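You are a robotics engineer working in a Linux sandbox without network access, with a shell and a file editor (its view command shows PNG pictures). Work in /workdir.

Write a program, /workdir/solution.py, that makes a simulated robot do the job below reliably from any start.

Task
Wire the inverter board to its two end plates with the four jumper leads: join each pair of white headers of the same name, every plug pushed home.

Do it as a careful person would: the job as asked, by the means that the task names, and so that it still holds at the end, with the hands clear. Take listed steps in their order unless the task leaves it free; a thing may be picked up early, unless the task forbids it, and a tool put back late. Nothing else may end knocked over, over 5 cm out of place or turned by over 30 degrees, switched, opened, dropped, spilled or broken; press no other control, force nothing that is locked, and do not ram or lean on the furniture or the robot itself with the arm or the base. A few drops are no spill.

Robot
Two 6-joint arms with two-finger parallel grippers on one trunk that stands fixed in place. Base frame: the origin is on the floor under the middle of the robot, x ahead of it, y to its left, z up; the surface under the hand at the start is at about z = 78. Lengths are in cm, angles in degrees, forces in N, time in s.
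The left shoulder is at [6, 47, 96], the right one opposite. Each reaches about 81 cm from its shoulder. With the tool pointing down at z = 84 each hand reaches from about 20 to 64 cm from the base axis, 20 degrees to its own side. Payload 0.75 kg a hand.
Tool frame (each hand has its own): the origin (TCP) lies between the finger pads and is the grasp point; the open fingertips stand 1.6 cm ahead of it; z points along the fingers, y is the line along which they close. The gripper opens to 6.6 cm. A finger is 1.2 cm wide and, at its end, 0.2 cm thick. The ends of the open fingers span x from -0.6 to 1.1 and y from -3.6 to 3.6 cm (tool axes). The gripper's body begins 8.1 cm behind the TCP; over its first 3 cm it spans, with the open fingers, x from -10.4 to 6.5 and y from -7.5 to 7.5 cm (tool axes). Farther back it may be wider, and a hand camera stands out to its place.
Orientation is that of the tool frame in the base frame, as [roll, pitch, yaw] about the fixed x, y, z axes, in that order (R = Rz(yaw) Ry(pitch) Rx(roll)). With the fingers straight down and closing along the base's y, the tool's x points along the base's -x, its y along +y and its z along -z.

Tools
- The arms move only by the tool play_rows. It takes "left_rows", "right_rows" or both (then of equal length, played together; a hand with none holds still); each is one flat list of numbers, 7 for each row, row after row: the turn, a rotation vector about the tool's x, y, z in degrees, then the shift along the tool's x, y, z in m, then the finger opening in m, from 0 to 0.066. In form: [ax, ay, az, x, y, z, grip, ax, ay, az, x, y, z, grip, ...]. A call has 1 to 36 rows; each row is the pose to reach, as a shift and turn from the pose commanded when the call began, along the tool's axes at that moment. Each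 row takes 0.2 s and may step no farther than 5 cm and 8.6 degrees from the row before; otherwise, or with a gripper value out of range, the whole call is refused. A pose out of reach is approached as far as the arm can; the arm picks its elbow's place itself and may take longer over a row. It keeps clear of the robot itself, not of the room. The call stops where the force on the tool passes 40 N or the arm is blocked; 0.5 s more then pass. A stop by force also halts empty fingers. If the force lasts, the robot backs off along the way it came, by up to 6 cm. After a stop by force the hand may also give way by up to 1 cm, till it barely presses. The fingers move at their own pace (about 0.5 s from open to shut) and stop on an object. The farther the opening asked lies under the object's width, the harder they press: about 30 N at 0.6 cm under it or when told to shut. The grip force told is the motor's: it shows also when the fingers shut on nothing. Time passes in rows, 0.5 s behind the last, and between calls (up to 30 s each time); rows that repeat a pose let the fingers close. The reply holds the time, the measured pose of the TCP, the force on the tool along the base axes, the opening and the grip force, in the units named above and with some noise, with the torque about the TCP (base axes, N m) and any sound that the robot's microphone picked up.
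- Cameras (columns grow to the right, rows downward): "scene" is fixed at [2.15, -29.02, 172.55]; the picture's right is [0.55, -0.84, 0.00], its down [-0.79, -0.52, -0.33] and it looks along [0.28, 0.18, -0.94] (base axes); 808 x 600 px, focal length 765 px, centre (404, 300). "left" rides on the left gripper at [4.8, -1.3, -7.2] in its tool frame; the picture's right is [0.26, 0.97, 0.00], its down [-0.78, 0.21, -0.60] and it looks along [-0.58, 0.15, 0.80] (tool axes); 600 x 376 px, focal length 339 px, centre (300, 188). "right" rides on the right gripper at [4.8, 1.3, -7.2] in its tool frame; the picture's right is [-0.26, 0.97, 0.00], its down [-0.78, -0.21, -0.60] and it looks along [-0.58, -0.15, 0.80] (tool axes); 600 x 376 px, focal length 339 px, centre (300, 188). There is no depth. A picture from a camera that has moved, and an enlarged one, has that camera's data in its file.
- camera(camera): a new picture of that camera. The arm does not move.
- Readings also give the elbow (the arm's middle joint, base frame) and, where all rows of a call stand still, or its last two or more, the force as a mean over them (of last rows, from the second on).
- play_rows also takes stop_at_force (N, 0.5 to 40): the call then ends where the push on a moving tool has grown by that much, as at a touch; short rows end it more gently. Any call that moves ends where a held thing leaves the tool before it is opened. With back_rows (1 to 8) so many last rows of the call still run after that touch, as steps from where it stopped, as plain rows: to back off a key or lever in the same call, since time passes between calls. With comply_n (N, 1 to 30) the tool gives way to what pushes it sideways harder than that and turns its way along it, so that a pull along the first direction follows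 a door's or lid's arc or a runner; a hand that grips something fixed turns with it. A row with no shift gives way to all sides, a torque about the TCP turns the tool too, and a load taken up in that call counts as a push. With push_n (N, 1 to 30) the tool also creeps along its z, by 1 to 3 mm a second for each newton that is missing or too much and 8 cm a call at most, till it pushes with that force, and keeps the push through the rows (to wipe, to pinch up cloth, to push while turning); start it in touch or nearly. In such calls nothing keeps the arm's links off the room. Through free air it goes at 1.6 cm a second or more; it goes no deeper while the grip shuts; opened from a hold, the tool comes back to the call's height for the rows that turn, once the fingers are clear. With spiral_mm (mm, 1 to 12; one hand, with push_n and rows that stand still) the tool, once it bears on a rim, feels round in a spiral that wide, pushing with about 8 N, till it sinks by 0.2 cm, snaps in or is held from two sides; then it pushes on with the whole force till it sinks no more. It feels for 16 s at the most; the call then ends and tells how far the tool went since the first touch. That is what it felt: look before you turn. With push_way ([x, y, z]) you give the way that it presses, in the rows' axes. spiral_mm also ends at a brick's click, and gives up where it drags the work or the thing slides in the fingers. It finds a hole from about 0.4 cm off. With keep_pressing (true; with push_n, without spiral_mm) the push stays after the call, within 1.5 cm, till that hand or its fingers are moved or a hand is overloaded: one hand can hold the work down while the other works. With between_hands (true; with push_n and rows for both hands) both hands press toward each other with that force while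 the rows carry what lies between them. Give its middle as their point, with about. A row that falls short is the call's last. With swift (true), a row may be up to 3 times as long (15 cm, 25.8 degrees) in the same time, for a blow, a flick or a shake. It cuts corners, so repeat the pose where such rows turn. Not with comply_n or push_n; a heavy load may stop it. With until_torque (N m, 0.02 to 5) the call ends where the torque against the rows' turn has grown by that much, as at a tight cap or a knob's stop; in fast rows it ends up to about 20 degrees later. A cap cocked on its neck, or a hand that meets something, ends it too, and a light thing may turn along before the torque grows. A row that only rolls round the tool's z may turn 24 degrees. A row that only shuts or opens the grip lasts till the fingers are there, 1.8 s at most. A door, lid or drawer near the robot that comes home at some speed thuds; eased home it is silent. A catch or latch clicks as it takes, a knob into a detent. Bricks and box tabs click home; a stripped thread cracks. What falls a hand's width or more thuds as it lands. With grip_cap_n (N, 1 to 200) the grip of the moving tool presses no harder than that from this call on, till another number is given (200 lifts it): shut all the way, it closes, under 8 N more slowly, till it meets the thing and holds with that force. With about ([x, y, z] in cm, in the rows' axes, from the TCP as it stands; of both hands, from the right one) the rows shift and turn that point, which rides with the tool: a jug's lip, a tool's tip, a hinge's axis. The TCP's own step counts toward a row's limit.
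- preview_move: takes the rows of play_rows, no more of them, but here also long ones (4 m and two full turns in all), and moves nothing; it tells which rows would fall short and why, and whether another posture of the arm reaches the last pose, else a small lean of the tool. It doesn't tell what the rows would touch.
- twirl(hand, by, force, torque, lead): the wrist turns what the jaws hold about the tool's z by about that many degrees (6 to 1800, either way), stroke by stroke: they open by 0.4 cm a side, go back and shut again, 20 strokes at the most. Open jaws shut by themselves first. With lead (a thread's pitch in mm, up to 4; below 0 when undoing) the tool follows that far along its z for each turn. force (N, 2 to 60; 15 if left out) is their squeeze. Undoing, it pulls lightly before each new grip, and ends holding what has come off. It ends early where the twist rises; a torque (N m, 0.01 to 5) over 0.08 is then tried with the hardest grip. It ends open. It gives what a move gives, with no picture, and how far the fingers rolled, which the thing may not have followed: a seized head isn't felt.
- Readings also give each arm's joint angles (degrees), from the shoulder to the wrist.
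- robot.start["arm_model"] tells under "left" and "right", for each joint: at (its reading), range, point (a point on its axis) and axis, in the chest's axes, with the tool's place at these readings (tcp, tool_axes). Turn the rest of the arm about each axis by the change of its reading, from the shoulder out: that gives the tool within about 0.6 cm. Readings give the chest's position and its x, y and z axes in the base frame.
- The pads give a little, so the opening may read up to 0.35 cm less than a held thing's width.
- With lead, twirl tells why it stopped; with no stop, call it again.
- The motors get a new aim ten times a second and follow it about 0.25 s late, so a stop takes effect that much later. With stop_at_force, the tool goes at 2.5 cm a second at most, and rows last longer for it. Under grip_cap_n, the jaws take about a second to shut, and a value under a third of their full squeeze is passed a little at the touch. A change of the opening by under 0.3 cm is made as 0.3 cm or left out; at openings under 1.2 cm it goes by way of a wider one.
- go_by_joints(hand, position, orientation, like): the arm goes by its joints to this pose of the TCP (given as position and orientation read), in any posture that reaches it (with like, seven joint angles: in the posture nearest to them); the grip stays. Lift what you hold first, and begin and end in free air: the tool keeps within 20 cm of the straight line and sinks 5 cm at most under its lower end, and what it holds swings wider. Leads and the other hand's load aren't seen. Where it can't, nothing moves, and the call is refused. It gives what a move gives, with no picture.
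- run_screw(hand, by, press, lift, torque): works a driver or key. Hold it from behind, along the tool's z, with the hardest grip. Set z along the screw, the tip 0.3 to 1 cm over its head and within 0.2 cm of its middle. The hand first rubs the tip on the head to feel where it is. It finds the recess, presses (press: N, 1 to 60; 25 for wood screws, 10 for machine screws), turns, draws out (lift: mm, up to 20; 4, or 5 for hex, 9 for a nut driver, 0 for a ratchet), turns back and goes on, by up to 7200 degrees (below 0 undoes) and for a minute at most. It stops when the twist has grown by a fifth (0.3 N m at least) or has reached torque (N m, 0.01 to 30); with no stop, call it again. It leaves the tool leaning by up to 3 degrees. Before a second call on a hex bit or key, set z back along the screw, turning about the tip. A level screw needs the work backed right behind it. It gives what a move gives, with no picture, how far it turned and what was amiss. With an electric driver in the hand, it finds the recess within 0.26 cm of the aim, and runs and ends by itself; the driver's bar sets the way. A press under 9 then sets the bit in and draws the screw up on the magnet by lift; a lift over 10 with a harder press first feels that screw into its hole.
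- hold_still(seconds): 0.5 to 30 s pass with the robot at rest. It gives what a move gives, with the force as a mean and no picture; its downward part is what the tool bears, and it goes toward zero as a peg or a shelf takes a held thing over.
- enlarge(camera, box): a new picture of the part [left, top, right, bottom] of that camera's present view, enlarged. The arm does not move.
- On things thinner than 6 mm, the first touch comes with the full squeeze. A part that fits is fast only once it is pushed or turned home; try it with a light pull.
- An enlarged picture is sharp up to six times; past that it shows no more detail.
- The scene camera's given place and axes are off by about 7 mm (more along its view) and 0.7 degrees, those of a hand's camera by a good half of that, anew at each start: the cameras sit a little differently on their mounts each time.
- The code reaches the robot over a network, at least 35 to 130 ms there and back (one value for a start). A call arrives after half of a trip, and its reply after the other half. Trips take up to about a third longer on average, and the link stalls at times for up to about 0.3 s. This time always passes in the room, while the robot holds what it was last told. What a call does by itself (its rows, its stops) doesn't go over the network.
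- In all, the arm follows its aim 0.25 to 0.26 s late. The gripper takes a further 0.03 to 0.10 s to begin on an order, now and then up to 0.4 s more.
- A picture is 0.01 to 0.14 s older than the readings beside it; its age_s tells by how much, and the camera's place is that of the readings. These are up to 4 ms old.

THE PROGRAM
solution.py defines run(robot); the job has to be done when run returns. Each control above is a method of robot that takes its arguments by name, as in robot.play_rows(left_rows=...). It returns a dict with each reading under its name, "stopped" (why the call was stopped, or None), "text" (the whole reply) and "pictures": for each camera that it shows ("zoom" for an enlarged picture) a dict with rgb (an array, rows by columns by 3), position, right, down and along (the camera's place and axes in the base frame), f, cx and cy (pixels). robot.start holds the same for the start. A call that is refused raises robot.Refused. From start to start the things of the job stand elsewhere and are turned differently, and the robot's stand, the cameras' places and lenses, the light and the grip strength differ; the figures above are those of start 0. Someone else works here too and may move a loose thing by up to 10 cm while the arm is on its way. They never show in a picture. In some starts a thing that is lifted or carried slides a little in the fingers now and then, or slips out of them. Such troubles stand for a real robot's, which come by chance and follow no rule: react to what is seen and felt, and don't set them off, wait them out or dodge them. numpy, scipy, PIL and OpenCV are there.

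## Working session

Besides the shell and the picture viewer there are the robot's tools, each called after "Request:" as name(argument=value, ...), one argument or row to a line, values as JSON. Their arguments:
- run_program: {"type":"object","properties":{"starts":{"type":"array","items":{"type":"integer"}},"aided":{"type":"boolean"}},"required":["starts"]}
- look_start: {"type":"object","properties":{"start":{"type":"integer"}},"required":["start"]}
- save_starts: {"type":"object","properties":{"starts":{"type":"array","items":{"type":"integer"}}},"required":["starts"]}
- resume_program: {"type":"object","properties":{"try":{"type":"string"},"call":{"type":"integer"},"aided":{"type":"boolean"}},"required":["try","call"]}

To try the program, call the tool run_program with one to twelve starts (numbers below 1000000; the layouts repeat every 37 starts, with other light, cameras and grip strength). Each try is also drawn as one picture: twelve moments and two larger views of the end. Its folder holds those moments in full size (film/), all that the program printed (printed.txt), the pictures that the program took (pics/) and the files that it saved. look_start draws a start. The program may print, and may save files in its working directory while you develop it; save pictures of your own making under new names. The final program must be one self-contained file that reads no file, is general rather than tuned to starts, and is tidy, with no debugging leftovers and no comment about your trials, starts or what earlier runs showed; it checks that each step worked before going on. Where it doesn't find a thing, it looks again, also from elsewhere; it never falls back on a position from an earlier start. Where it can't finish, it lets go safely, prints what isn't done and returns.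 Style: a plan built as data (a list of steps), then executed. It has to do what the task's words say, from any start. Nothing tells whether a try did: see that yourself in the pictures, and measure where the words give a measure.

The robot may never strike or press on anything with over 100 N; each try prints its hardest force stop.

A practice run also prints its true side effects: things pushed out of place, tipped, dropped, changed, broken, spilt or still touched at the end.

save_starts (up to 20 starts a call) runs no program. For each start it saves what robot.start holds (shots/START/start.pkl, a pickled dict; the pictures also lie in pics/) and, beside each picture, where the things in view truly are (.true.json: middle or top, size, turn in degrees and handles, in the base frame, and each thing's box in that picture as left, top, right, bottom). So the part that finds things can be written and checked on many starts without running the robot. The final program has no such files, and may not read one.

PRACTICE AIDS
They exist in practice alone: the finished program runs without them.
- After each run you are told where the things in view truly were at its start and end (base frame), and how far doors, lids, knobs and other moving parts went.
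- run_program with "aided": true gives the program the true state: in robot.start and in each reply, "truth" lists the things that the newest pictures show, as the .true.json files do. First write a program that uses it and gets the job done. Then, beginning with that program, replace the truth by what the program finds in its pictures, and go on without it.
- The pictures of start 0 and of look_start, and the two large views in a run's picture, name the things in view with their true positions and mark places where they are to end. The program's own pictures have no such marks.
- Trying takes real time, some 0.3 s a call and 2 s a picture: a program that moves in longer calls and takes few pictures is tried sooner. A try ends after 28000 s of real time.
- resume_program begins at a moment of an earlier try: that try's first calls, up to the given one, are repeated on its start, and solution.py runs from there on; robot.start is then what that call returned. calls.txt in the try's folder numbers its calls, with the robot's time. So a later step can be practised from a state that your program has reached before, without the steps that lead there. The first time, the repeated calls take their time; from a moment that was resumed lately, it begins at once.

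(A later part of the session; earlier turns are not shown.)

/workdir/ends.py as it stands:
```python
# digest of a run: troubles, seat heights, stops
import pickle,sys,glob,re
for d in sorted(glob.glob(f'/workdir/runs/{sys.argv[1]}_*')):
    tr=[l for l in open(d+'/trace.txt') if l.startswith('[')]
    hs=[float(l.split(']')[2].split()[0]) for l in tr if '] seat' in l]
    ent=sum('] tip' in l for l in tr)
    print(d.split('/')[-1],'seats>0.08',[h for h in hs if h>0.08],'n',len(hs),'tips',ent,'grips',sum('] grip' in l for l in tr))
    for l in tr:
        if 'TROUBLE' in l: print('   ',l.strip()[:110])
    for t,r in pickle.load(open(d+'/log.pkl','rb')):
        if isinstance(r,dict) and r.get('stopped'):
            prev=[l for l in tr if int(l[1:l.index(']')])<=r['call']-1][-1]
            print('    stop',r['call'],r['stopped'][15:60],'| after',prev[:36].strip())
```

Request:
run_program(
  starts=[67,69,90,91,94,97,103,104,106,107],
)

```text
start 67: the program ran to its end; ended at 573 s after 470 calls; force stops 1, the hardest at 40 N; side effects: none; picture: runs/061_start67/film.png
truly, at the start (base frame, cm): jumper lead middle [30.7, 9.6, 78.2]; white jumper plug middle [31.0, 20.1, 78.4], turned -180.0 degrees; white jumper plug middle [30.2, -0.8, 78.4], turned -5.0 degrees; jumper lead middle [40.5, -28.0, 78.3]; white jumper plug middle [36.0, -18.5, 78.4], turned -154.0 degrees; white jumper plug middle [45.1, -37.4, 78.4], turned 26.0 degrees; jumper lead middle [31.1, 4.4, 78.3]; white jumper plug middle [30.9, 14.9, 78.7], turned -178.0 degrees; white jumper plug middle [31.2, -6.1, 78.4], turned 0.0 degrees; jumper lead middle [38.0, -25.3, 78.2]; white jumper plug middle [38.4, -14.8, 78.4], turned 178.0 degrees; white jumper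 plug middle [37.6, -35.8, 78.4], turned -2.0 degrees; wiring chart middle [58.1, 1.5, 84.2], turned -90.0 degrees; ink pad middle [64.0, 18.8, 78.8], turned -90.0 degrees; fan plate of the leaning inverter of the left stac middle [66.4, 6.1, 79.8], turned -90.0 degrees; fan rotor of the leaning inverter of the left stac middle [67.7, 6.1, 80.4], turned to 0.0 degrees (shut 0.0, open 360.0)
truly, at the end (base frame, cm): jumper lead middle [44.6, 1.0, 85.5]; white jumper plug middle [43.8, 6.0, 80.7], turned -89.0 degrees; white jumper plug middle [43.8, -4.0, 80.7], turned -89.0 degrees; jumper lead middle [39.9, -26.7, 78.4]; white jumper plug middle [35.3, -17.2, 78.4], turned -154.0 degrees; white jumper plug middle [44.5, -36.1, 78.4], turned 27.0 degrees; jumper lead middle [44.8, 5.0, 85.5]; white jumper plug middle [43.8, 10.0, 80.7], turned -90.0 degrees; white jumper plug middle [43.8, 0.0, 80.7], turned -90.0 degrees; jumper lead middle [38.0, -25.3, 78.2]; white jumper plug middle [38.4, -14.8, 78.4], turned 178.0 degrees; white jumper plug middle [37.6, -35.8, 78.4], turned -2.0 degrees; ink pad middle [64.0, 18.8, 78.8], turned -90.0 degrees; red rocker switch of the inverter in work middle [66.8, -33.3, 79.8], turned to -11.0 degrees (shut -11.0, open 11.0); wiring chart middle [58.1, 1.5, 84.2], turned -90.0 degrees; outlet plate of the inverter in work middle [68.8, -36.5, 79.1], turned 90.0 degrees
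truly, parts that move: fan rotor of the leaning inverter of the left stac turns from 0 (shut) to 360 (open) degrees: 0 at the start, 0 to 0 on the way, 0 at the end; red rocker switch of the inverter in work turns from -11 (shut) to 11 (open) degrees: -11 at the start, -11 to -11 on the way, -11 at the end; fan rotor of the flat inverter of the left stack turns from 0 (shut) to 360 (open) degrees: 0 at the start, 0 to 0 on the way, 0 at the end
first_end ('right', 0): the fingers do not get round the plug
first_end ('right', 0): the right arm was stopped
first_end ('right', 0): the fingers do not get round the plug
first_end ('right', 0): the fingers do not get round the plug
first_end ('right', 0): no loose lead was found within reach
first_end ('right', 0): the fingers do not get round the plug
first_end ('right', 0): the fingers do not get round the plug
first_end ('right', 0): no loose lead was found within reach
first_end ('right', 0): the fingers do not get round the plug
not done: header 5 from the left has no plug that is home
not done: header 6 from the left has no plug that is home
not done: header 7 from the left has no plug that is home
not done: header 8 from the left has no plug that is home

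start 69: the program ran to its end; ended at 568 s after 488 calls; force stops 0; side effects: none; picture: runs/061_start69/film.png
truly, at the start (base frame, cm): jumper lead middle [37.6, 16.5, 78.2]; white jumper plug middle [39.8, 26.7, 78.4], turned 169.0 degrees; white jumper plug middle [34.5, 6.5, 78.4], turned -23.0 degrees; jumper lead middle [39.2, 4.3, 78.2]; white jumper plug middle [39.3, 14.8, 78.4], turned 180.0 degrees; white jumper plug middle [39.1, -6.2, 78.4], turned -1.0 degrees; jumper lead middle [42.0, 22.0, 78.2]; white jumper plug middle [40.3, 32.3, 78.4], turned -171.0 degrees; white jumper plug middle [43.7, 11.6, 78.4], turned 9.0 degrees; jumper lead middle [35.8, 1.1, 78.4]; white jumper plug middle [35.5, 11.6, 78.5], turned -175.0 degrees; white jumper plug middle [35.4, -9.4, 78.4], turned -5.0 degrees; route card middle [63.8, -3.0, 78.1], turned -87.0 degrees; wiring chart middle [63.1, 16.5, 84.2], turned -90.0 degrees; red rocker switch of the inverter in work middle [71.8, -18.3, 79.8], turned to -11.0 degrees (shut -11.0, open 11.0)
truly, at the end (base frame, cm): jumper lead middle [49.4, 15.9, 85.6]; white jumper plug middle [48.8, 21.0, 80.7], turned -90.0 degrees; white jumper plug middle [48.8, 11.0, 80.7], turned -90.0 degrees; jumper lead middle [49.5, -5.9, 85.6]; white jumper plug middle [48.8, -1.0, 80.7], turned -90.0 degrees; white jumper plug middle [48.8, -11.0, 80.7], turned -90.0 degrees; jumper lead middle [49.5, 19.9, 85.5]; white jumper plug middle [48.8, 25.0, 80.7], turned -89.0 degrees; white jumper plug middle [48.8, 15.0, 80.7], turned -90.0 degrees; jumper lead middle [49.3, -1.9, 85.6]; white jumper plug middle [48.8, 3.0, 80.7], turned -90.0 degrees; white jumper plug middle [48.8, -7.0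, 80.7], turned -90.0 degrees; ink pad middle [69.0, 33.8, 78.8], turned -90.0 degrees; red rocker switch of the inverter in work middle [71.8, -18.3, 79.8], turned to -11.0 degrees (shut -11.0, open 11.0); wiring chart middle [63.1, 16.5, 84.2], turned -90.0 degrees
truly, parts that move: red rocker switch of the inverter in work turns from -11 (shut) to 11 (open) degrees: -11 at the start, -11 to -11 on the way, -11 at the end

start 90: the program ran to its end; ended at 518 s after 438 calls; force stops 0; side effects: none; picture: runs/061_start90/film.png
truly, at the start (base frame, cm): jumper lead middle [35.9, 17.9, 78.2]; white jumper plug middle [36.2, 28.4, 78.4], turned 178.0 degrees; white jumper plug middle [35.6, 7.4, 78.4], turned -2.0 degrees; jumper lead middle [43.2, -12.7, 78.2]; white jumper plug middle [38.9, -3.1, 78.4], turned -155.0 degrees; white jumper plug middle [47.0, -22.4, 78.4], turned 18.0 degrees; jumper lead middle [41.5, 18.1, 78.2]; white jumper plug middle [42.4, 28.5, 78.4], turned 175.0 degrees; white jumper plug middle [40.6, 7.6, 78.4], turned -5.0 degrees; jumper lead middle [42.1, -7.3, 78.4]; white jumper plug middle [43.8, 3.1, 78.4], turned 172.0 degrees; white jumper plug middle [40.3, -17.6, 78.4], turned -10.0 degrees; route card middle [63.8, -8.0, 78.1], turned -87.0 degrees; wiring chart middle [63.1, 11.5, 84.2], turned -90.0 degrees; terminal knob middle [68.5, 2.4, 79.1], turned -90.0 degrees
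truly, at the end (base frame, cm): jumper lead middle [49.4, 10.9, 85.6]; white jumper plug middle [48.8, 16.0, 80.7], turned -90.0 degrees; white jumper plug middle [48.8, 6.0, 80.7], turned -90.0 degrees; jumper lead middle [49.4, -7.0, 85.6]; white jumper plug middle [48.8, -2.0, 80.7], turned -90.0 degrees; white jumper plug middle [48.8, -12.0, 80.7], turned -90.0 degrees; jumper lead middle [49.5, 14.9, 85.5]; white jumper plug middle [48.8, 20.0, 80.7], turned -90.0 degrees; white jumper plug middle [48.8, 10.0, 80.7], turned -90.0 degrees; jumper lead middle [49.5, -11.0, 85.5]; white jumper plug middle [48.8, -6.0, 80.7], turned -89.0 degrees; white jumper plug middle [48.8, -16.0, 80.7], turned -90.0 degrees; ink pad middle [69.0, 28.8, 78.8], turned -90.0 degrees; wiring chart middle [63.1, 11.5, 84.2], turned -90.0 degrees; terminal knob middle [67.8, 18.4, 79.1], turned -90.0 degrees; outlet plate of the inverter in work middle [73.8, -26.5, 79.1], turned 90.0 degrees
truly, parts that move: red rocker switch of the inverter in work turns from -11 (shut) to 11 (open) degrees: -11 at the start, -11 to -11 on the way, -11 at the end

start 91: the program ran to its end; ended at 616 s after 556 calls; force stops 0; side effects: none; picture: runs/061_start91/film.png
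truly, at the start (base frame, cm): jumper lead middle [25.6, -2.8, 78.2]; white jumper plug middle [25.6, 7.6, 78.4], turned 180.0 degrees; white jumper plug middle [25.6, -13.3, 78.4], turned 0.0 degrees; jumper lead middle [31.2, -35.0, 78.2]; white jumper plug middle [28.9, -24.7, 78.4], turned -168.0 degrees; white jumper plug middle [33.4, -45.2, 78.4], turned 12.0 degrees; jumper lead middle [28.5, 1.5, 78.2]; white jumper plug middle [27.1, 11.9, 78.4], turned -172.0 degrees; white jumper plug middle [29.9, -8.9, 78.4], turned 8.0 degrees; jumper lead middle [31.7, -28.3, 78.3]; white jumper plug middle [32.7, -17.9, 78.4], turned 174.0 degrees; white jumper plug middle [30.6, -38.7, 78.4], turned -7.0 degrees; wiring chart middle [53.1, -3.5, 84.2], turned -90.0 degrees; terminal knob middle [57.7, -1.3, 79.1], turned -90.0 degrees; terminal knob middle [57.7, 3.5, 79.1], turned -90.0 degrees; fan plate of the leaning inverter of the left stac middle [61.4, 1.1, 79.8], turned -90.0 degrees
truly, at the end (base frame, cm): jumper lead middle [39.5, -3.8, 85.6]; white jumper plug middle [38.8, 1.0, 80.7], turned -90.0 degrees; white jumper plug middle [38.8, -9.0, 80.8], turned -90.0 degrees; jumper lead middle [39.5, -21.9, 85.6]; white jumper plug middle [38.8, -17.0, 80.7], turned -89.0 degrees; white jumper plug middle [38.8, -27.0, 80.8], turned -90.0 degrees; jumper lead middle [39.5, 0.0, 85.5]; white jumper plug middle [38.8, 5.0, 80.7], turned -89.0 degrees; white jumper plug middle [38.8, -5.0, 80.7], turned -90.0 degrees; jumper lead middle [39.6, -25.9, 85.5]; white jumper plug middle [38.8, -21.0, 80.7], turned -90.0 degrees; white jumper plug middle [38.8, -31.0, 80.7], turned -89.0 degrees; red rocker switch of the inverter in work middle [61.8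, -38.3, 79.8], turned to -11.0 degrees (shut -11.0, open 11.0); ink pad middle [59.0, 13.8, 78.8], turned -90.0 degrees; outlet plate of the inverter in work middle [63.8, -41.5, 79.1], turned 90.0 degrees; route card middle [53.8, -23.0, 78.1], turned -87.0 degrees
truly, parts that move: red rocker switch of the inverter in work turns from -11 (shut) to 11 (open) degrees: -11 at the start, -11 to -11 on the way, -11 at the end
second_end ('right', 0): the lead's free plug was not found before the jig

start 94: the program ran to its end; ended at 459 s after 421 calls; force stops 0; side effects: none; picture: runs/061_start94/film.png
truly, at the start (base frame, cm): jumper lead middle [35.7, 12.5, 78.2]; white jumper plug middle [35.5, 23.0, 78.4], turned -179.0 degrees; white jumper plug middle [35.9, 2.1, 78.4], turned 1.0 degrees; jumper lead middle [42.1, -20.0, 78.4]; white jumper plug middle [39.8, -9.7, 78.4], turned -168.0 degrees; white jumper plug middle [44.4, -30.2, 78.4], turned 12.0 degrees; jumper lead middle [39.7, 15.5, 78.2]; white jumper plug middle [39.5, 26.0, 78.4], turned -179.0 degrees; white jumper plug middle [40.0, 5.0, 78.4], turned 1.0 degrees; jumper lead middle [41.6, -13.8, 78.2]; white jumper plug middle [42.3, -3.4, 78.4], turned 176.0 degrees; white jumper plug middle [41.0, -24.3, 78.4], turned -2.0 degrees; wiring chart middle [63.1, 11.5, 84.2], turned -90.0 degrees; terminal knob middle [67.7, 18.5, 79.1], turned -90.0 degrees; terminal knob middle [67.7, 13.7, 79.1], turned -90.0 degrees; ink pad middle [69.0, 28.8, 78.8], turned -90.0 degrees
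truly, at the end (base frame, cm): jumper lead middle [49.4, 10.9, 85.6]; white jumper plug middle [48.8, 16.0, 80.7], turned -90.0 degrees; white jumper plug middle [48.8, 6.0, 80.7], turned -90.0 degrees; jumper lead middle [49.6, -11.0, 85.6]; white jumper plug middle [48.8, -6.0, 80.7], turned -90.0 degrees; white jumper plug middle [48.8, -16.0, 80.7], turned -90.0 degrees; jumper lead middle [49.5, 14.9, 85.6]; white jumper plug middle [48.8, 20.0, 80.7], turned -90.0 degrees; white jumper plug middle [48.8, 10.0, 80.7], turned -90.0 degrees; jumper lead middle [49.4, -7.0, 85.6]; white jumper plug middle [48.8, -2.0, 80.7], turned -90.0 degrees; white jumper plug middle [48.8, -12.0, 80.7], turned -90.0 degrees; ink pad middle [69.0, 28.8, 78.8], turned -90.0 degrees; wiring chart middle [63.1, 11.5, 84.2], turned -90.0 degrees; red rocker switch of the inverter in work middle [71.8, -23.3, 79.8], turned to -11.0 degrees (shut -11.0, open 11.0); terminal knob middle [67.7, 18.5, 79.1], turned -90.0 degrees
truly, parts that move: red rocker switch of the inverter in work turns from -11 (shut) to 11 (open) degrees: -11 at the start, -11 to -11 on the way, -11 at the end

start 97: the program ran to its end; ended at 562 s after 492 calls; force stops 0; side effects: none; picture: runs/061_start97/film.png
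truly, at the start (base frame, cm): jumper lead middle [36.6, 12.4, 78.2]; white jumper plug middle [37.4, 22.9, 78.4], turned 175.0 degrees; white jumper plug middle [35.7, 2.0, 78.4], turned -5.0 degrees; jumper lead middle [43.6, -10.0, 78.4]; white jumper plug middle [40.1, -0.1, 78.4], turned -159.0 degrees; white jumper plug middle [46.6, -20.0, 78.4], turned 14.0 degrees; jumper lead middle [42.4, 20.3, 78.2]; white jumper plug middle [43.4, 30.8, 78.4], turned 175.0 degrees; white jumper plug middle [41.5, 9.9, 78.4], turned -5.0 degrees; jumper lead middle [42.6, -5.0, 78.2]; white jumper plug middle [43.5, 5.4, 78.4], turned 176.0 degrees; white jumper plug middle [41.9, -15.5, 78.4], turned -2.0 degrees; route card middle [63.8, -3.0, 78.1], turned -87.0 degrees; wiring chart middle [63.1, 16.5, 84.2], turned -90.0 degrees; red rocker switch of the inverter in work middle [71.8, -18.3, 79.8], turned to -11.0 degrees (shut -11.0, open 11.0)
truly, at the end (base frame, cm): jumper lead middle [49.6, 20.0, 85.5]; white jumper plug middle [48.8, 25.0, 80.7], turned -90.0 degrees; white jumper plug middle [48.8, 15.0, 80.7], turned -90.0 degrees; jumper lead middle [49.5, -6.0, 85.5]; white jumper plug middle [48.8, -1.0, 80.7], turned -89.0 degrees; white jumper plug middle [48.8, -11.0, 80.7], turned -90.0 degrees; jumper lead middle [49.6, 16.0, 85.5]; white jumper plug middle [48.8, 21.0, 80.7], turned -90.0 degrees; white jumper plug middle [48.8, 11.0, 80.7], turned -90.0 degrees; jumper lead middle [49.4, -2.0, 85.6]; white jumper plug middle [48.8, 3.0, 80.7], turned -90.0 degrees; white jumper plug middle [48.8, -7.0, 80.7], turned -90.0 degrees; ink pad middle [69.0, 33.8, 78.8], turned -90.0 degrees; wiring chart middle [63.1, 16.5, 84.2], turned -90.0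 degrees; terminal knob middle [67.8, 23.4, 79.1], turned -90.0 degrees
truly, parts that move: red rocker switch of the inverter in work turns from -11 (shut) to 11 (open) degrees: -11 at the start, -11 to -11 on the way, -11 at the end
header 4: the header is not where it was seen; trying again

start 103: the program ran to its end; ended at 507 s after 427 calls; force stops 0; side effects: none; picture: runs/061_start103/film.png
truly, at the start (base frame, cm): jumper lead middle [26.5, 11.7, 78.2]; white jumper plug middle [27.0, 22.2, 78.4], turned 177.0 degrees; white jumper plug middle [26.0, 1.3, 78.4], turned -3.0 degrees; jumper lead middle [29.4, -16.3, 78.4]; white jumper plug middle [29.0, -5.8, 78.4], turned -177.0 degrees; white jumper plug middle [29.4, -26.7, 78.4], turned -2.0 degrees; jumper lead middle [33.2, 16.4, 78.2]; white jumper plug middle [35.4, 26.6, 78.4], turned 168.0 degrees; white jumper plug middle [31.1, 6.1, 78.4], turned -12.0 degrees; jumper lead middle [29.7, -12.2, 78.2]; white jumper plug middle [34.1, -2.7, 78.4], turned 149.0 degrees; white jumper plug middle [26.7, -22.2, 78.4], turned -12.0 degrees; wiring chart middle [53.1, 11.5, 84.2], turned -90.0 degrees; terminal knob middle [57.8, 18.5, 79.1], turned -90.0 degrees; ink pad middle [59.0, 28.8, 78.8], turned -90.0 degrees; fan plate of the leaning inverter of the left stac middle [61.4, 16.1, 79.8], turned -90.0 degrees
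truly, at the end (base frame, cm): jumper lead middle [39.5, 14.9, 85.5]; white jumper plug middle [38.8, 20.0, 80.7], turned -90.0 degrees; white jumper plug middle [38.8, 10.0, 80.7], turned -91.0 degrees; jumper lead middle [39.5, -11.0, 85.5]; white jumper plug middle [38.8, -6.0, 80.7], turned -90.0 degrees; white jumper plug middle [38.8, -16.0, 80.7], turned -90.0 degrees; jumper lead middle [39.4, 11.0, 85.6]; white jumper plug middle [38.8, 16.0, 80.7], turned -90.0 degrees; white jumper plug middle [38.8, 6.0, 80.7], turned -90.0 degrees; jumper lead middle [39.4, -7.0, 85.6]; white jumper plug middle [38.8, -2.0, 80.7], turned -90.0 degrees; white jumper plug middle [38.8, -12.0, 80.7], turned -90.0 degrees; ink pad middle [59.0, 28.8, 78.8], turned -90.0 degrees; wiring chart middle [53.1, 11.5, 84.2], turned -90.0 degrees; outlet plate of the inverter in work middle [63.8, -26.5, 79.1], turned 90.0 degrees; terminal knob middle [57.8, 18.5, 79.1], turned -90.0 degrees
truly, parts that move: red rocker switch of the inverter in work turns from -11 (shut) to 11 (open) degrees: -11 at the start, -11 to -11 on the way, -11 at the end

start 104: the program ran to its end; ended at 464 s after 403 calls; force stops 0; side effects: none; picture: runs/061_start104/film.png
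truly, at the start (base frame, cm): jumper lead middle [30.7, 9.6, 78.2]; white jumper plug middle [31.0, 20.1, 78.4], turned -180.0 degrees; white jumper plug middle [30.2, -0.8, 78.4], turned -5.0 degrees; jumper lead middle [40.5, -28.0, 78.3]; white jumper plug middle [36.0, -18.5, 78.4], turned -154.0 degrees; white jumper plug middle [45.1, -37.4, 78.4], turned 26.0 degrees; jumper lead middle [31.1, 4.4, 78.3]; white jumper plug middle [30.9, 14.9, 78.7], turned -178.0 degrees; white jumper plug middle [31.2, -6.1, 78.4], turned 0.0 degrees; jumper lead middle [38.0, -25.3, 78.2]; white jumper plug middle [38.4, -14.8, 78.4], turned 178.0 degrees; white jumper plug middle [37.5, -35.8, 78.4], turned -2.0 degrees; wiring chart middle [58.1, 1.5, 84.2], turned -90.0 degrees; route card middle [58.8, -18.0, 78.1], turned -87.0 degrees; terminal knob middle [62.7, 8.4, 79.1], turned -90.0 degrees
truly, at the end (base frame, cm): jumper lead middle [44.4, 1.0, 85.6]; white jumper plug middle [43.8, 6.0, 80.7], turned -89.0 degrees; white jumper plug middle [43.8, -4.0, 80.7], turned -90.0 degrees; jumper lead middle [44.7, -21.0, 85.5]; white jumper plug middle [43.8, -16.0, 80.7], turned -90.0 degrees; white jumper plug middle [43.8, -26.0, 80.7], turned -90.0 degrees; jumper lead middle [44.5, 5.0, 85.6]; white jumper plug middle [43.8, 10.0, 80.7], turned -90.0 degrees; white jumper plug middle [43.8, 0.0, 80.7], turned -90.0 degrees; jumper lead middle [44.5, -17.0, 85.6]; white jumper plug middle [43.8, -12.0, 80.7], turned -90.0 degrees; white jumper plug middle [43.8, -22.0, 80.7], turned -90.0 degrees; ink pad middle [64.0, 18.8, 78.8], turned -90.0 degrees; wiring chart middle [58.1, 1.5, 84.2], turned -90.0 degrees; terminal knob middle [62.7, 8.4, 79.1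], turned -90.0 degrees; outlet plate of the inverter in work middle [68.8, -36.5, 79.1], turned 90.0 degrees
truly, parts that move: red rocker switch of the inverter in work turns from -11 (shut) to 11 (open) degrees: -11 at the start, -11 to -11 on the way, -11 at the end

start 106: the program ran to its end; ended at 605 s after 509 calls; force stops 0; side effects: none; picture: runs/061_start106/film.png
truly, at the start (base frame, cm): jumper lead middle [37.6, 16.4, 78.2]; white jumper plug middle [39.8, 26.7, 78.4], turned 169.0 degrees; white jumper plug middle [34.5, 6.5, 78.4], turned -23.0 degrees; jumper lead middle [39.2, 4.3, 78.2]; white jumper plug middle [39.3, 14.8, 78.4], turned 179.0 degrees; white jumper plug middle [39.1, -6.2, 78.4], turned -1.0 degrees; jumper lead middle [42.0, 22.0, 78.2]; white jumper plug middle [40.3, 32.3, 78.4], turned -171.0 degrees; white jumper plug middle [43.7, 11.6, 78.4], turned 9.0 degrees; jumper lead middle [35.8, 1.1, 78.4]; white jumper plug middle [35.5, 11.6, 78.5], turned -175.0 degrees; white jumper plug middle [35.4, -9.4, 78.4], turned -5.0 degrees; route card middle [63.8, -3.0, 78.1], turned -87.0 degrees; wiring chart middle [63.1, 16.5, 84.2], turned -90.0 degrees
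truly, at the end (base frame, cm): jumper lead middle [49.5, 16.0, 85.6]; white jumper plug middle [48.8, 21.0, 80.8], turned -90.0 degrees; white jumper plug middle [48.8, 11.0, 80.7], turned -90.0 degrees; jumper lead middle [49.3, -2.0, 85.6]; white jumper plug middle [48.8, 3.0, 80.8], turned -90.0 degrees; white jumper plug middle [48.8, -7.0, 80.7], turned -90.0 degrees; jumper lead middle [49.6, 20.0, 85.5]; white jumper plug middle [48.8, 25.0, 80.7], turned -90.0 degrees; white jumper plug middle [48.8, 15.0, 80.7], turned -90.0 degrees; jumper lead middle [49.3, -5.9, 85.6]; white jumper plug middle [48.8, -1.0, 80.7], turned -90.0 degrees; white jumper plug middle [48.8, -11.0, 80.8], turned -91.0 degrees; ink pad middle [69.0, 33.8, 78.8], turned -90.0 degrees; red rocker switch of the inverter in work middle [71.8, -18.3, 79.8], turned to -11.0 degrees (shut -11.0, open 11.0); wiring chart middle [63.1, 16.5, 84.2], turned -90.0 degrees
truly, parts that move: red rocker switch of the inverter in work turns from -11 (shut) to 11 (open) degrees: -11 at the start, -11 to -11 on the way, -11 at the end; fan rotor of the leaning inverter of the left stac turns from 0 (shut) to 360 (open) degrees: 0 at the start, 0 to 0 on the way, 0 at the end; fan rotor of the flat inverter of the left stack turns from 0 (shut) to 360 (open) degrees: 0 at the start, 0 to 0 on the way, 0 at the end
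first_end ('left', 1): the jig was not found
first_end ('left', 1): a lead of the other side lies on top
first_end ('right', 1): a lead of the other side lies on top

start 107: the program ran to its end; ended at 552 s after 475 calls; force stops 0; side effects: none; picture: runs/061_start107/film.png
truly, at the start (base frame, cm): jumper lead middle [31.3, 17.9, 78.2]; white jumper plug middle [31.1, 28.4, 78.4], turned -179.0 degrees; white jumper plug middle [31.5, 7.4, 78.4], turned 1.0 degrees; jumper lead middle [36.3, -11.6, 78.4]; white jumper plug middle [30.5, -2.9, 78.4], turned -147.0 degrees; white jumper plug middle [42.2, -20.2, 78.4], turned 34.0 degrees; jumper lead middle [38.3, 21.0, 78.2]; white jumper plug middle [40.7, 31.2, 78.4], turned 167.0 degrees; white jumper plug middle [35.9, 10.8, 78.4], turned -13.0 degrees; jumper lead middle [35.2, -6.5, 78.2]; white jumper plug middle [35.2, 3.9, 78.4], turned -180.0 degrees; white jumper plug middle [35.5, -17.0, 78.4], turned 2.0 degrees; route card middle [58.8, -3.0, 78.1], turned -87.0 degrees; wiring chart middle [58.1, 16.5, 84.2], turned -90.0 degrees; terminal knob middle [63.5, 7.4, 79.1], turned -90.0 degrees; red rocker switch of the inverter in work middle [66.8, -18.3, 79.8], turned to -11.0 degrees (shut -11.0, open 11.0)
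truly, at the end (base frame, cm): jumper lead middle [44.6, 19.9, 85.5]; white jumper plug middle [43.8, 25.0, 80.7], turned -90.0 degrees; white jumper plug middle [43.8, 15.0, 80.7], turned -90.0 degrees; jumper lead middle [44.5, -5.9, 85.6]; white jumper plug middle [43.8, -1.0, 80.7], turned -90.0 degrees; white jumper plug middle [43.8, -11.0, 80.7], turned -90.0 degrees; jumper lead middle [44.5, 16.0, 85.6]; white jumper plug middle [43.8, 21.0, 80.7], turned -90.0 degrees; white jumper plug middle [43.8, 11.0, 80.7], turned -90.0 degrees; jumper lead middle [44.4, -2.0, 85.6]; white jumper plug middle [43.8, 3.0, 80.7], turned -90.0 degrees; white jumper plug middle [43.8, -7.0, 80.7], turned -91.0 degrees; ink pad middle [64.0, 33.8, 78.8], turned -90.0 degrees; wiring chart middle [58.1, 16.5, 84.2], turned -90.0 degrees; red rocker switch of the inverter in work middle [66.8, -18.3, 79.8], turned to -11.0 degrees (shut -11.0, open 11.0)
truly, parts that move: red rocker switch of the inverter in work turns from -11 (shut) to 11 (open) degrees: -11 at the start, -11 to -11 on the way, -11 at the end; fan rotor of the leaning inverter of the left stac turns from 0 (shut) to 360 (open) degrees: 0 at the start, 0 to 0 on the way, 0 at the end
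```

```bash
cd /workdir && python3 ends.py 061; awk -F'[][]' '$2>=195' runs/061_start67/trace.txt | grep -vE "\] (tip|mating|pushed|seat|header|held|renew)" | cut -c1-230 | head -120
```

```text
061_start103 seats>0.08 [] n 16 tips 54 grips 9
061_start104 seats>0.08 [] n 16 tips 54 grips 8
061_start106 seats>0.08 [0.14, 0.09] n 18 tips 59 grips 10
    [124] TROUBLE the jig was not found
    [131] TROUBLE a lead of the other side lies on top
    [286] TROUBLE a lead of the other side lies on top
061_start107 seats>0.08 [] n 16 tips 67 grips 10
061_start67 seats>0.08 [0.09] n 16 tips 24 grips 5
    [227] TROUBLE the fingers do not get round the plug
    [251] TROUBLE the right arm was stopped
    [279] TROUBLE the fingers do not get round the plug
    [343] TROUBLE the fingers do not get round the plug
    [360] TROUBLE no loose lead was found within reach
    [383] TROUBLE the fingers do not get round the plug
    [417] TROUBLE the fingers do not get round the plug
    [435] TROUBLE no loose lead was found within reach
    [456] TROUBLE the fingers do not get round the plug
    stop 251 3 (right hand): the force on the tool passed  | after [250] landed [ 0.45 -0.08 -0.46]
061_start69 seats>0.08 [] n 16 tips 55 grips 11
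061_start90 seats>0.08 [] n 16 tips 55 grips 9
061_start91 seats>0.08 [] n 17 tips 79 grips 9
    [342] TROUBLE the lead's free plug was not found before the jig
061_start94 seats>0.08 [] n 16 tips 63 grips 8
061_start97 seats>0.08 [0.11] n 17 tips 61 grips 11
    [230] TROUBLE again the header is not where it was seen
[214] jig 0.98 [41.37 -8.12 79.97 -0.43  1.85  2.61]
[214] leads 4 [(array([ -3., -20.]), 2, 0.85, 0), (array([ -6., -17.]), 2, 0.84, 1)]
[214] options [(2.11, array([  1.18, -29.44]), False, 0), (5.6, array([ -7.82, -10.74]), False, 0), (10.88, array([ -6.28, -27.81]), False, 0), (15.84, array([-5.41, -7.09]), False, 0)]
[214] grasp 0.84 38 0
[216] plug 0.85 [ 0.34  0.61 -0.27  0.99  0.6  -2.69]
[216] grasp 0.11 38 0
[218] plug 0.91 [ 0.   -0.14 -0.06  0.05 -0.23 -0.85]
[221] plug 0.94 [-0.01 -0.04 -0.01  0.01 -0.08  0.02]
[221] landed [ 0.53 -0.16 -0.73]
[223] plug 0.93 [-0.01  0.    0.03 -0.01  0.02 -0.  ]
[223] landed [ 0.53 -0.18 -0.74]
[225] plug 0.94 [ 0.   -0.03 -0.01  0.02  0.02 -0.01]
[225] landed [ 0.52 -0.16 -0.73]
[227] plug 0.93 [-0.01 -0.02  0.03 -0.02  0.03 -0.01]
[227] landed [ 0.51 -0.23 -0.75]
[227] TROUBLE the fingers do not get round the plug
[239] jig 0.98 [41.98 -8.4  79.64 -1.08  1.69  2.64]
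[239] leads 6 [(array([ -4., -20.]), 2, 0.87, 0), (array([ -6., -17.]), 2, 0.85, 1)]
[239] options [(5.61, array([ -7.86, -10.68]), False, 0), (7.14, array([  1.16, -29.4 ]), False, 0), (10.88, array([ -6.32, -27.78]), False, 0), (15.83, array([-5.44, -7.03]), False, 0)]
[239] grasp 0.1 42 0
[241] plug 0.86 [ 0.39 -0.46  1.76  2.68  0.84  0.34]
[241] grasp -0.56 42 0
[243] plug 0.90 [-0.04  0.07 -0.05 -0.37  0.47 -1.07]
[246] plug 0.88 [ 0.01  0.04  0.   -0.04 -0.01 -0.06]
[246] landed [ 0.44 -0.07 -0.46]
[248] plug 0.88 [-0.01 -0.01 -0.01 -0.01  0.03 -0.01]
[248] landed [ 0.44 -0.05 -0.46]
[250] plug 0.89 [-0.01  0.04 -0.01 -0.01 -0.05  0.02]
[250] landed [ 0.45 -0.08 -0.46]
[251] TROUBLE the right arm was stopped
[266] jig 0.98 [41.04 -7.95 80.42  0.05  1.87  2.6 ]
[266] leads 4 [(array([ -3., -20.]), 2, 0.85, 0), (array([ -6., -17.]), 2, 0.83, 1)]
[266] options [(10.58, array([ -7.8 , -10.78]), False, 0), (8.83, array([ -7.8 , -10.78]), True, 0), (6.89, array([  1.2 , -29.48]), False, 0), (15.85, array([-5.39, -7.12]), False, 0), (10.88, array([ -6.26, -27.84]), False, 0)]
[266] grasp 0.7 38 0
[268] plug 0.84 [ 0.32  0.61 -0.35  0.48  1.5  -2.37]
[268] grasp 0.07 38 0
[270] plug 0.95 [ 0.02 -0.1  -0.03 -0.07 -0.18 -0.83]
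[273] plug 0.94 [-0.01 -0.07 -0.02  0.02  0.01  0.07]
[273] landed [ 0.47 -0.16 -0.13]
[275] plug 0.93 [-0.01 -0.01  0.01 -0.01 -0.   -0.03]
[275] landed [ 0.47 -0.18 -0.14]
[277] plug 0.93 [-0.02 -0.01 -0.01 -0.02  0.01  0.02]
[277] landed [ 0.49 -0.19 -0.13]
[279] plug 0.94 [ 0.03 -0.    0.03 -0.03  0.06  0.01]
[279] landed [ 0.48 -0.29 -0.16]
[279] TROUBLE the fingers do not get round the plug
[288] face 0.93 [44.86 -7.55 80.42  1.43 -1.34  1.89]
[301] jig 0.98 [41.9  -8.39 79.64 -1.08  1.75  2.67]
[301] leads 6 [(array([ -4., -20.]), 2, 0.86, 0), (array([ -6., -17.]), 2, 0.86, 1)]
[301] options [(10.63, array([ -7.86, -10.68]), False, 0), (8.85, array([ -7.86, -10.68]), True, 0), (12.11, array([  1.18, -29.41]), False, 0), (10.88, array([ -6.32, -27.78]), False, 0), (15.84, array([-5.44, -7.02]), False, 0)]
[301] grasp 0.0 15 0
[303] plug 0.95 [-0.01 -0.67  1.37  2.8   0.76  2.44]
[303] grasp -0.8 15 0
[305] plug 0.94 [ 0.05  0.1   0.03 -0.24 -0.17 -1.26]
[308] plug 0.88 [-0.09  0.06 -0.02 -0.06 -0.09 -0.27]
[308] landed [ 0.37  0.04 -0.41]
[310] plug 0.90 [ 0.08  0.02 -0.    0.06 -0.44  0.49]
[310] landed [ 0.27  0.03 -0.41]
[312] plug 0.87 [-0.08  0.   -0.02 -0.01  0.21 -0.52]
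[312] landed [ 0.35  0.08 -0.36]
[314] plug 0.82 [ 0.06  0.    0.    0.03 -0.35  0.55]
[314] landed [ 0.27  0.06 -0.39]
[315] grip 0.96 28.1
[330] jig 0.98 [41.92 -8.37 79.65 -1.05  1.81  2.6 ]
[330] leads 6 [(array([ -4., -19.]), 2, 0.86, 0), (array([ -6., -17.]), 2, 0.85, 1)]
[330] options [(10.38, array([-8.57, -9.42]), False, 0), (8.69, array([-8.57, -9.42]), True, 0), (7.9, array([  0.55, -28.11]), False, 0), (5.37, array([  0.55, -28.11]), True, 0), (10.89, array([ -6.32, -27.79]), False, 0), (15.8
[330] grasp 0.37 15 0
[332] plug 0.89 [ 0.04  0.75 -0.5   2.4   0.26 -2.04]
[332] grasp -0.32 15 0
[334] plug 0.94 [ 0.01 -0.12 -0.03  0.02 -1.36 -0.66]
[337] plug 0.92 [ 0.03 -0.08  0.    0.08 -0.78  0.24]
[337] landed [ 0.37 -0.05 -0.04]
[339] plug 0.96 [-0.06 -0.04  0.02 -0.17  2.13 -0.27]
[339] landed [ 0.48 -0.05 -0.02]
[341] plug 0.94 [ 0.04  0.04  0.03  0.05 -1.48  0.12]
[341] landed [ 0.41 -0.12 -0.09]
[343] plug 0.90 [-0.02 -0.   -0.04  0.08 -0.54  0.15]
[343] landed [ 0.39 -0.11 -0.06]
[343] TROUBLE the fingers do not get round the plug
[360] jig 0.86 [45.57 -6.29 80.07  2.22 -1.59  2.5 ]
[360] leads 5 [(array([ -6., -17.]), 2, 0.71, 1), (array([ -4., -18.]), 2, 0.71, 0)]
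[360] options []
[360] TROUBLE no loose lead was found within reach
[370] jig 0.98 [42.28 -8.83 79.9  -1.24  1.67  2.65]
[370] leads 4 [(array([ -4., -19.]), 1, 0.0, 0), (array([ -6., -17.]), 1, 0.0, 1)]
[370] options [(10.35, array([-8.52, -9.36]), False, 0), (8.67, array([-8.52, -9.36]), True, 0), (15.94, array([-5.39, -6.96]), False, 0)]
[370] grasp 0.0 15 0
[372] plug 0.91 [-0.02 -0.69  1.33  2.48  0.89  2.33]
[372] grasp -0.8 15 0
[374] plug 0.96 [ 0.01  0.06  0.02 -0.2   0.37 -0.9 ]
[377] plug 0.92 [-0.    0.09  0.01  0.05 -0.74  0.07]
[377] landed [ 0.29 -0.05 -0.62]
[379] plug 0.92 [-0.01  0.02  0.01  0.01 -0.07  0.06]
[379] landed [ 0.3  -0.04 -0.62]
[381] plug 0.92 [ 0.01 -0.   -0.04 -0.01 -0.01  0.01]
[381] landed [ 0.3  -0.01 -0.59]
[383] plug 0.92 [ 0.  0. -0. -0. -0.  0.]
[383] landed [ 0.29  0.   -0.6 ]
[383] TROUBLE the fingers do not get round the plug
[392] face 0.92 [44.86 -7.56 80.39  1.46 -1.24  1.71]
[404] jig 0.97 [41.13 -7.95 80.43  0.06  1.87  2.53]
[404] leads 4 [(array([ -4., -19.]), 2, 0.84, 0), (array([ -6., -17.]), 2, 0.83, 1)]
[404] options [(15.34, array([-8.52, -9.51]), False, 0), (11.1, array([-8.52, -9.51]), True, 0), (17.6, array([  0.58, -28.18]), False, 0), (10.21, array([  0.58, -28.18]), True, 0), (15.85, array([-5.39, -7.12]), False, 0), (10.8
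[404] grasp 0.12 15 0
[406] plug 0.89 [ 0.04  0.74 -0.63  1.48  1.57 -1.99]
[406] grasp -0.37 15 0
[408] plug 0.94 [ 0.02 -0.14  0.03  0.07 -1.03 -0.73]
[411] plug 0.96 [-0.04 -0.07  0.02 -0.14  1.8  -0.09]
[411] landed [ 0.49 -0.1   0.03]
[413] plug 0.89 [ 0.03 -0.01  0.02  0.08 -1.56  0.01]
[413] landed [ 0.42 -0.1  -0.06]
[415] plug 0.96 [-0.03  0.01 -0.02 -0.14  2.   -0.01]
[415] landed [ 0.51 -0.12  0.03]
[417] plug 0.93 [ 0.03 -0.03  0.04  0.13 -2.06  0.04]
[417] landed [ 0.41 -0.2  -0.06]
[417] TROUBLE the fingers do not get round the plug
[435] jig 0.89 [45.56 -6.41 80.01  2.26 -1.43  2.57]
[435] leads 5 [(array([ -4., -18.]), 2, 0.73, 0), (array([ -6., -17.]), 2, 0.69, 1)]
[435] options []
[435] TROUBLE no loose lead was found within reach
```

```bash
cd /workdir && grep "\] fingers" runs/06[01]_start*/trace.txt runs/059*/trace.txt | cut -c1-140; awk -F'[][]' '$2>=0 && $2<215' runs/061_start67/trace.txt | grep -E "fingers|landed|grip|options" | cut -c1-200; ls runs/061_start67/dbg_*fingers*
```

```text
runs/060_start67/trace.txt:[24] fingers 0.96 [ 0.33 -0.04  0.26  0.02 -0.28 -0.01]
runs/061_start103/trace.txt:[33] fingers 0.91 [ 0.85 -0.14 -1.02 -0.2  -0.42 -0.16]
runs/061_start103/trace.txt:[244] fingers 0.97 [ 0.38 -0.02 -0.17  0.21 -0.23 -0.44]
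runs/061_start104/trace.txt:[33] fingers 0.89 [ 0.01  0.25  0.5  -0.2  -0.1   0.35]
runs/061_start104/trace.txt:[228] fingers 0.97 [ 0.26 -0.24 -0.25 -0.02 -0.17  0.31]
runs/061_start106/trace.txt:[32] fingers 0.97 [ 0.05 -0.29 -0.16 -0.02 -0.46  0.55]
runs/061_start106/trace.txt:[141] fingers 0.86 [ 0.16 -0.05  0.53 -0.01 -0.48 -0.03]
runs/061_start107/trace.txt:[33] fingers 0.91 [-0.34  0.17 -0.23 -0.16 -0.2   0.2 ]
runs/061_start107/trace.txt:[264] fingers 0.97 [ 0.17 -0.04 -0.35  0.25 -0.17  0.08]
runs/061_start67/trace.txt:[33] fingers 0.88 [ 0.27 -0.14  0.2  -0.29 -0.51  0.54]
runs/061_start67/trace.txt:[166] fingers 0.69 [ 0.54  0.14 -0.35 -0.16 -0.02  1.14]
runs/061_start69/trace.txt:[32] fingers 0.97 [ 0.26 -0.58 -0.39  0.42 -0.27  0.06]
runs/061_start69/trace.txt:[219] fingers 0.96 [ 0.19  0.06  0.01  0.05 -0.24 -0.25]
runs/061_start90/trace.txt:[32] fingers 0.96 [ 0.11 -0.3   0.02  0.07 -0.44  0.04]
runs/061_start90/trace.txt:[197] fingers 0.92 [ 0.19 -0.08  0.05 -0.05 -0.43 -0.18]
runs/061_start91/trace.txt:[37] fingers 0.97 [ 0.77  0.07 -0.12  0.17 -0.47 -0.24]
runs/061_start91/trace.txt:[186] fingers 0.64 [ 0.39 -0.27 -0.15  0.09 -0.48 -0.13]
runs/061_start94/trace.txt:[32] fingers 0.97 [ 0.32  0.15 -0.12 -0.38 -0.67  0.32]
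runs/061_start94/trace.txt:[225] fingers 0.97 [ 0.13 -0.28 -0.44 -0.07 -0.25 -0.25]
runs/061_start97/trace.txt:[32] fingers 0.95 [ 0.03 -0.31 -0.14 -0.28 -0.26  0.48]
runs/061_start97/trace.txt:[283] fingers 0.97 [ 0.19  0.36 -0.62 -0.33 -0.08  0.05]
runs/059_start67/trace.txt:[24] fingers 0.96 [ 0.33 -0.04  0.26  0.03 -0.28 -0.  ]
[30] options [(20.62, array([-13.64,   7.29]), False, 0), (11.52, array([-12.85,  28.1 ]), False, 0), (9.66, array([-12.94,  22.75]), False, 0), (5.17, array([-12.62,   2.1 ]), False, 0)]
[33] fingers 0.88 [ 0.27 -0.14  0.2  -0.29 -0.51  0.54]
[39] landed [-0.08 -0.11 -0.06]
[40] grip 0.96 28.5
[77] landed [-0.07  0.13  0.02]
[78] grip 0.96 28.0
[119] options [(4.73, array([-13.64,   7.31]), False, 0), (0.63, array([-12.87,  28.11]), False, 0)]
[126] landed [-0.07 -0.03  0.03]
[127] grip 0.96 27.7
[166] fingers 0.69 [ 0.54  0.14 -0.35 -0.16 -0.02  1.14]
[172] landed [ 0.33  0.12 -0.18]
[174] landed [ 0.33  0.13 -0.21]
[176] landed [ 0.32  0.14 -0.22]
[178] landed [ 0.31  0.13 -0.2 ]
[179] grip 0.96 27.8
[214] options [(2.11, array([  1.18, -29.44]), False, 0), (5.6, array([ -7.82, -10.74]), False, 0), (10.88, array([ -6.28, -27.81]), False, 0), (15.84, array([-5.41, -7.09]), False, 0)]
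runs/061_start67/dbg_033_fingers.jpg
runs/061_start67/dbg_166_fingers.jpg
```

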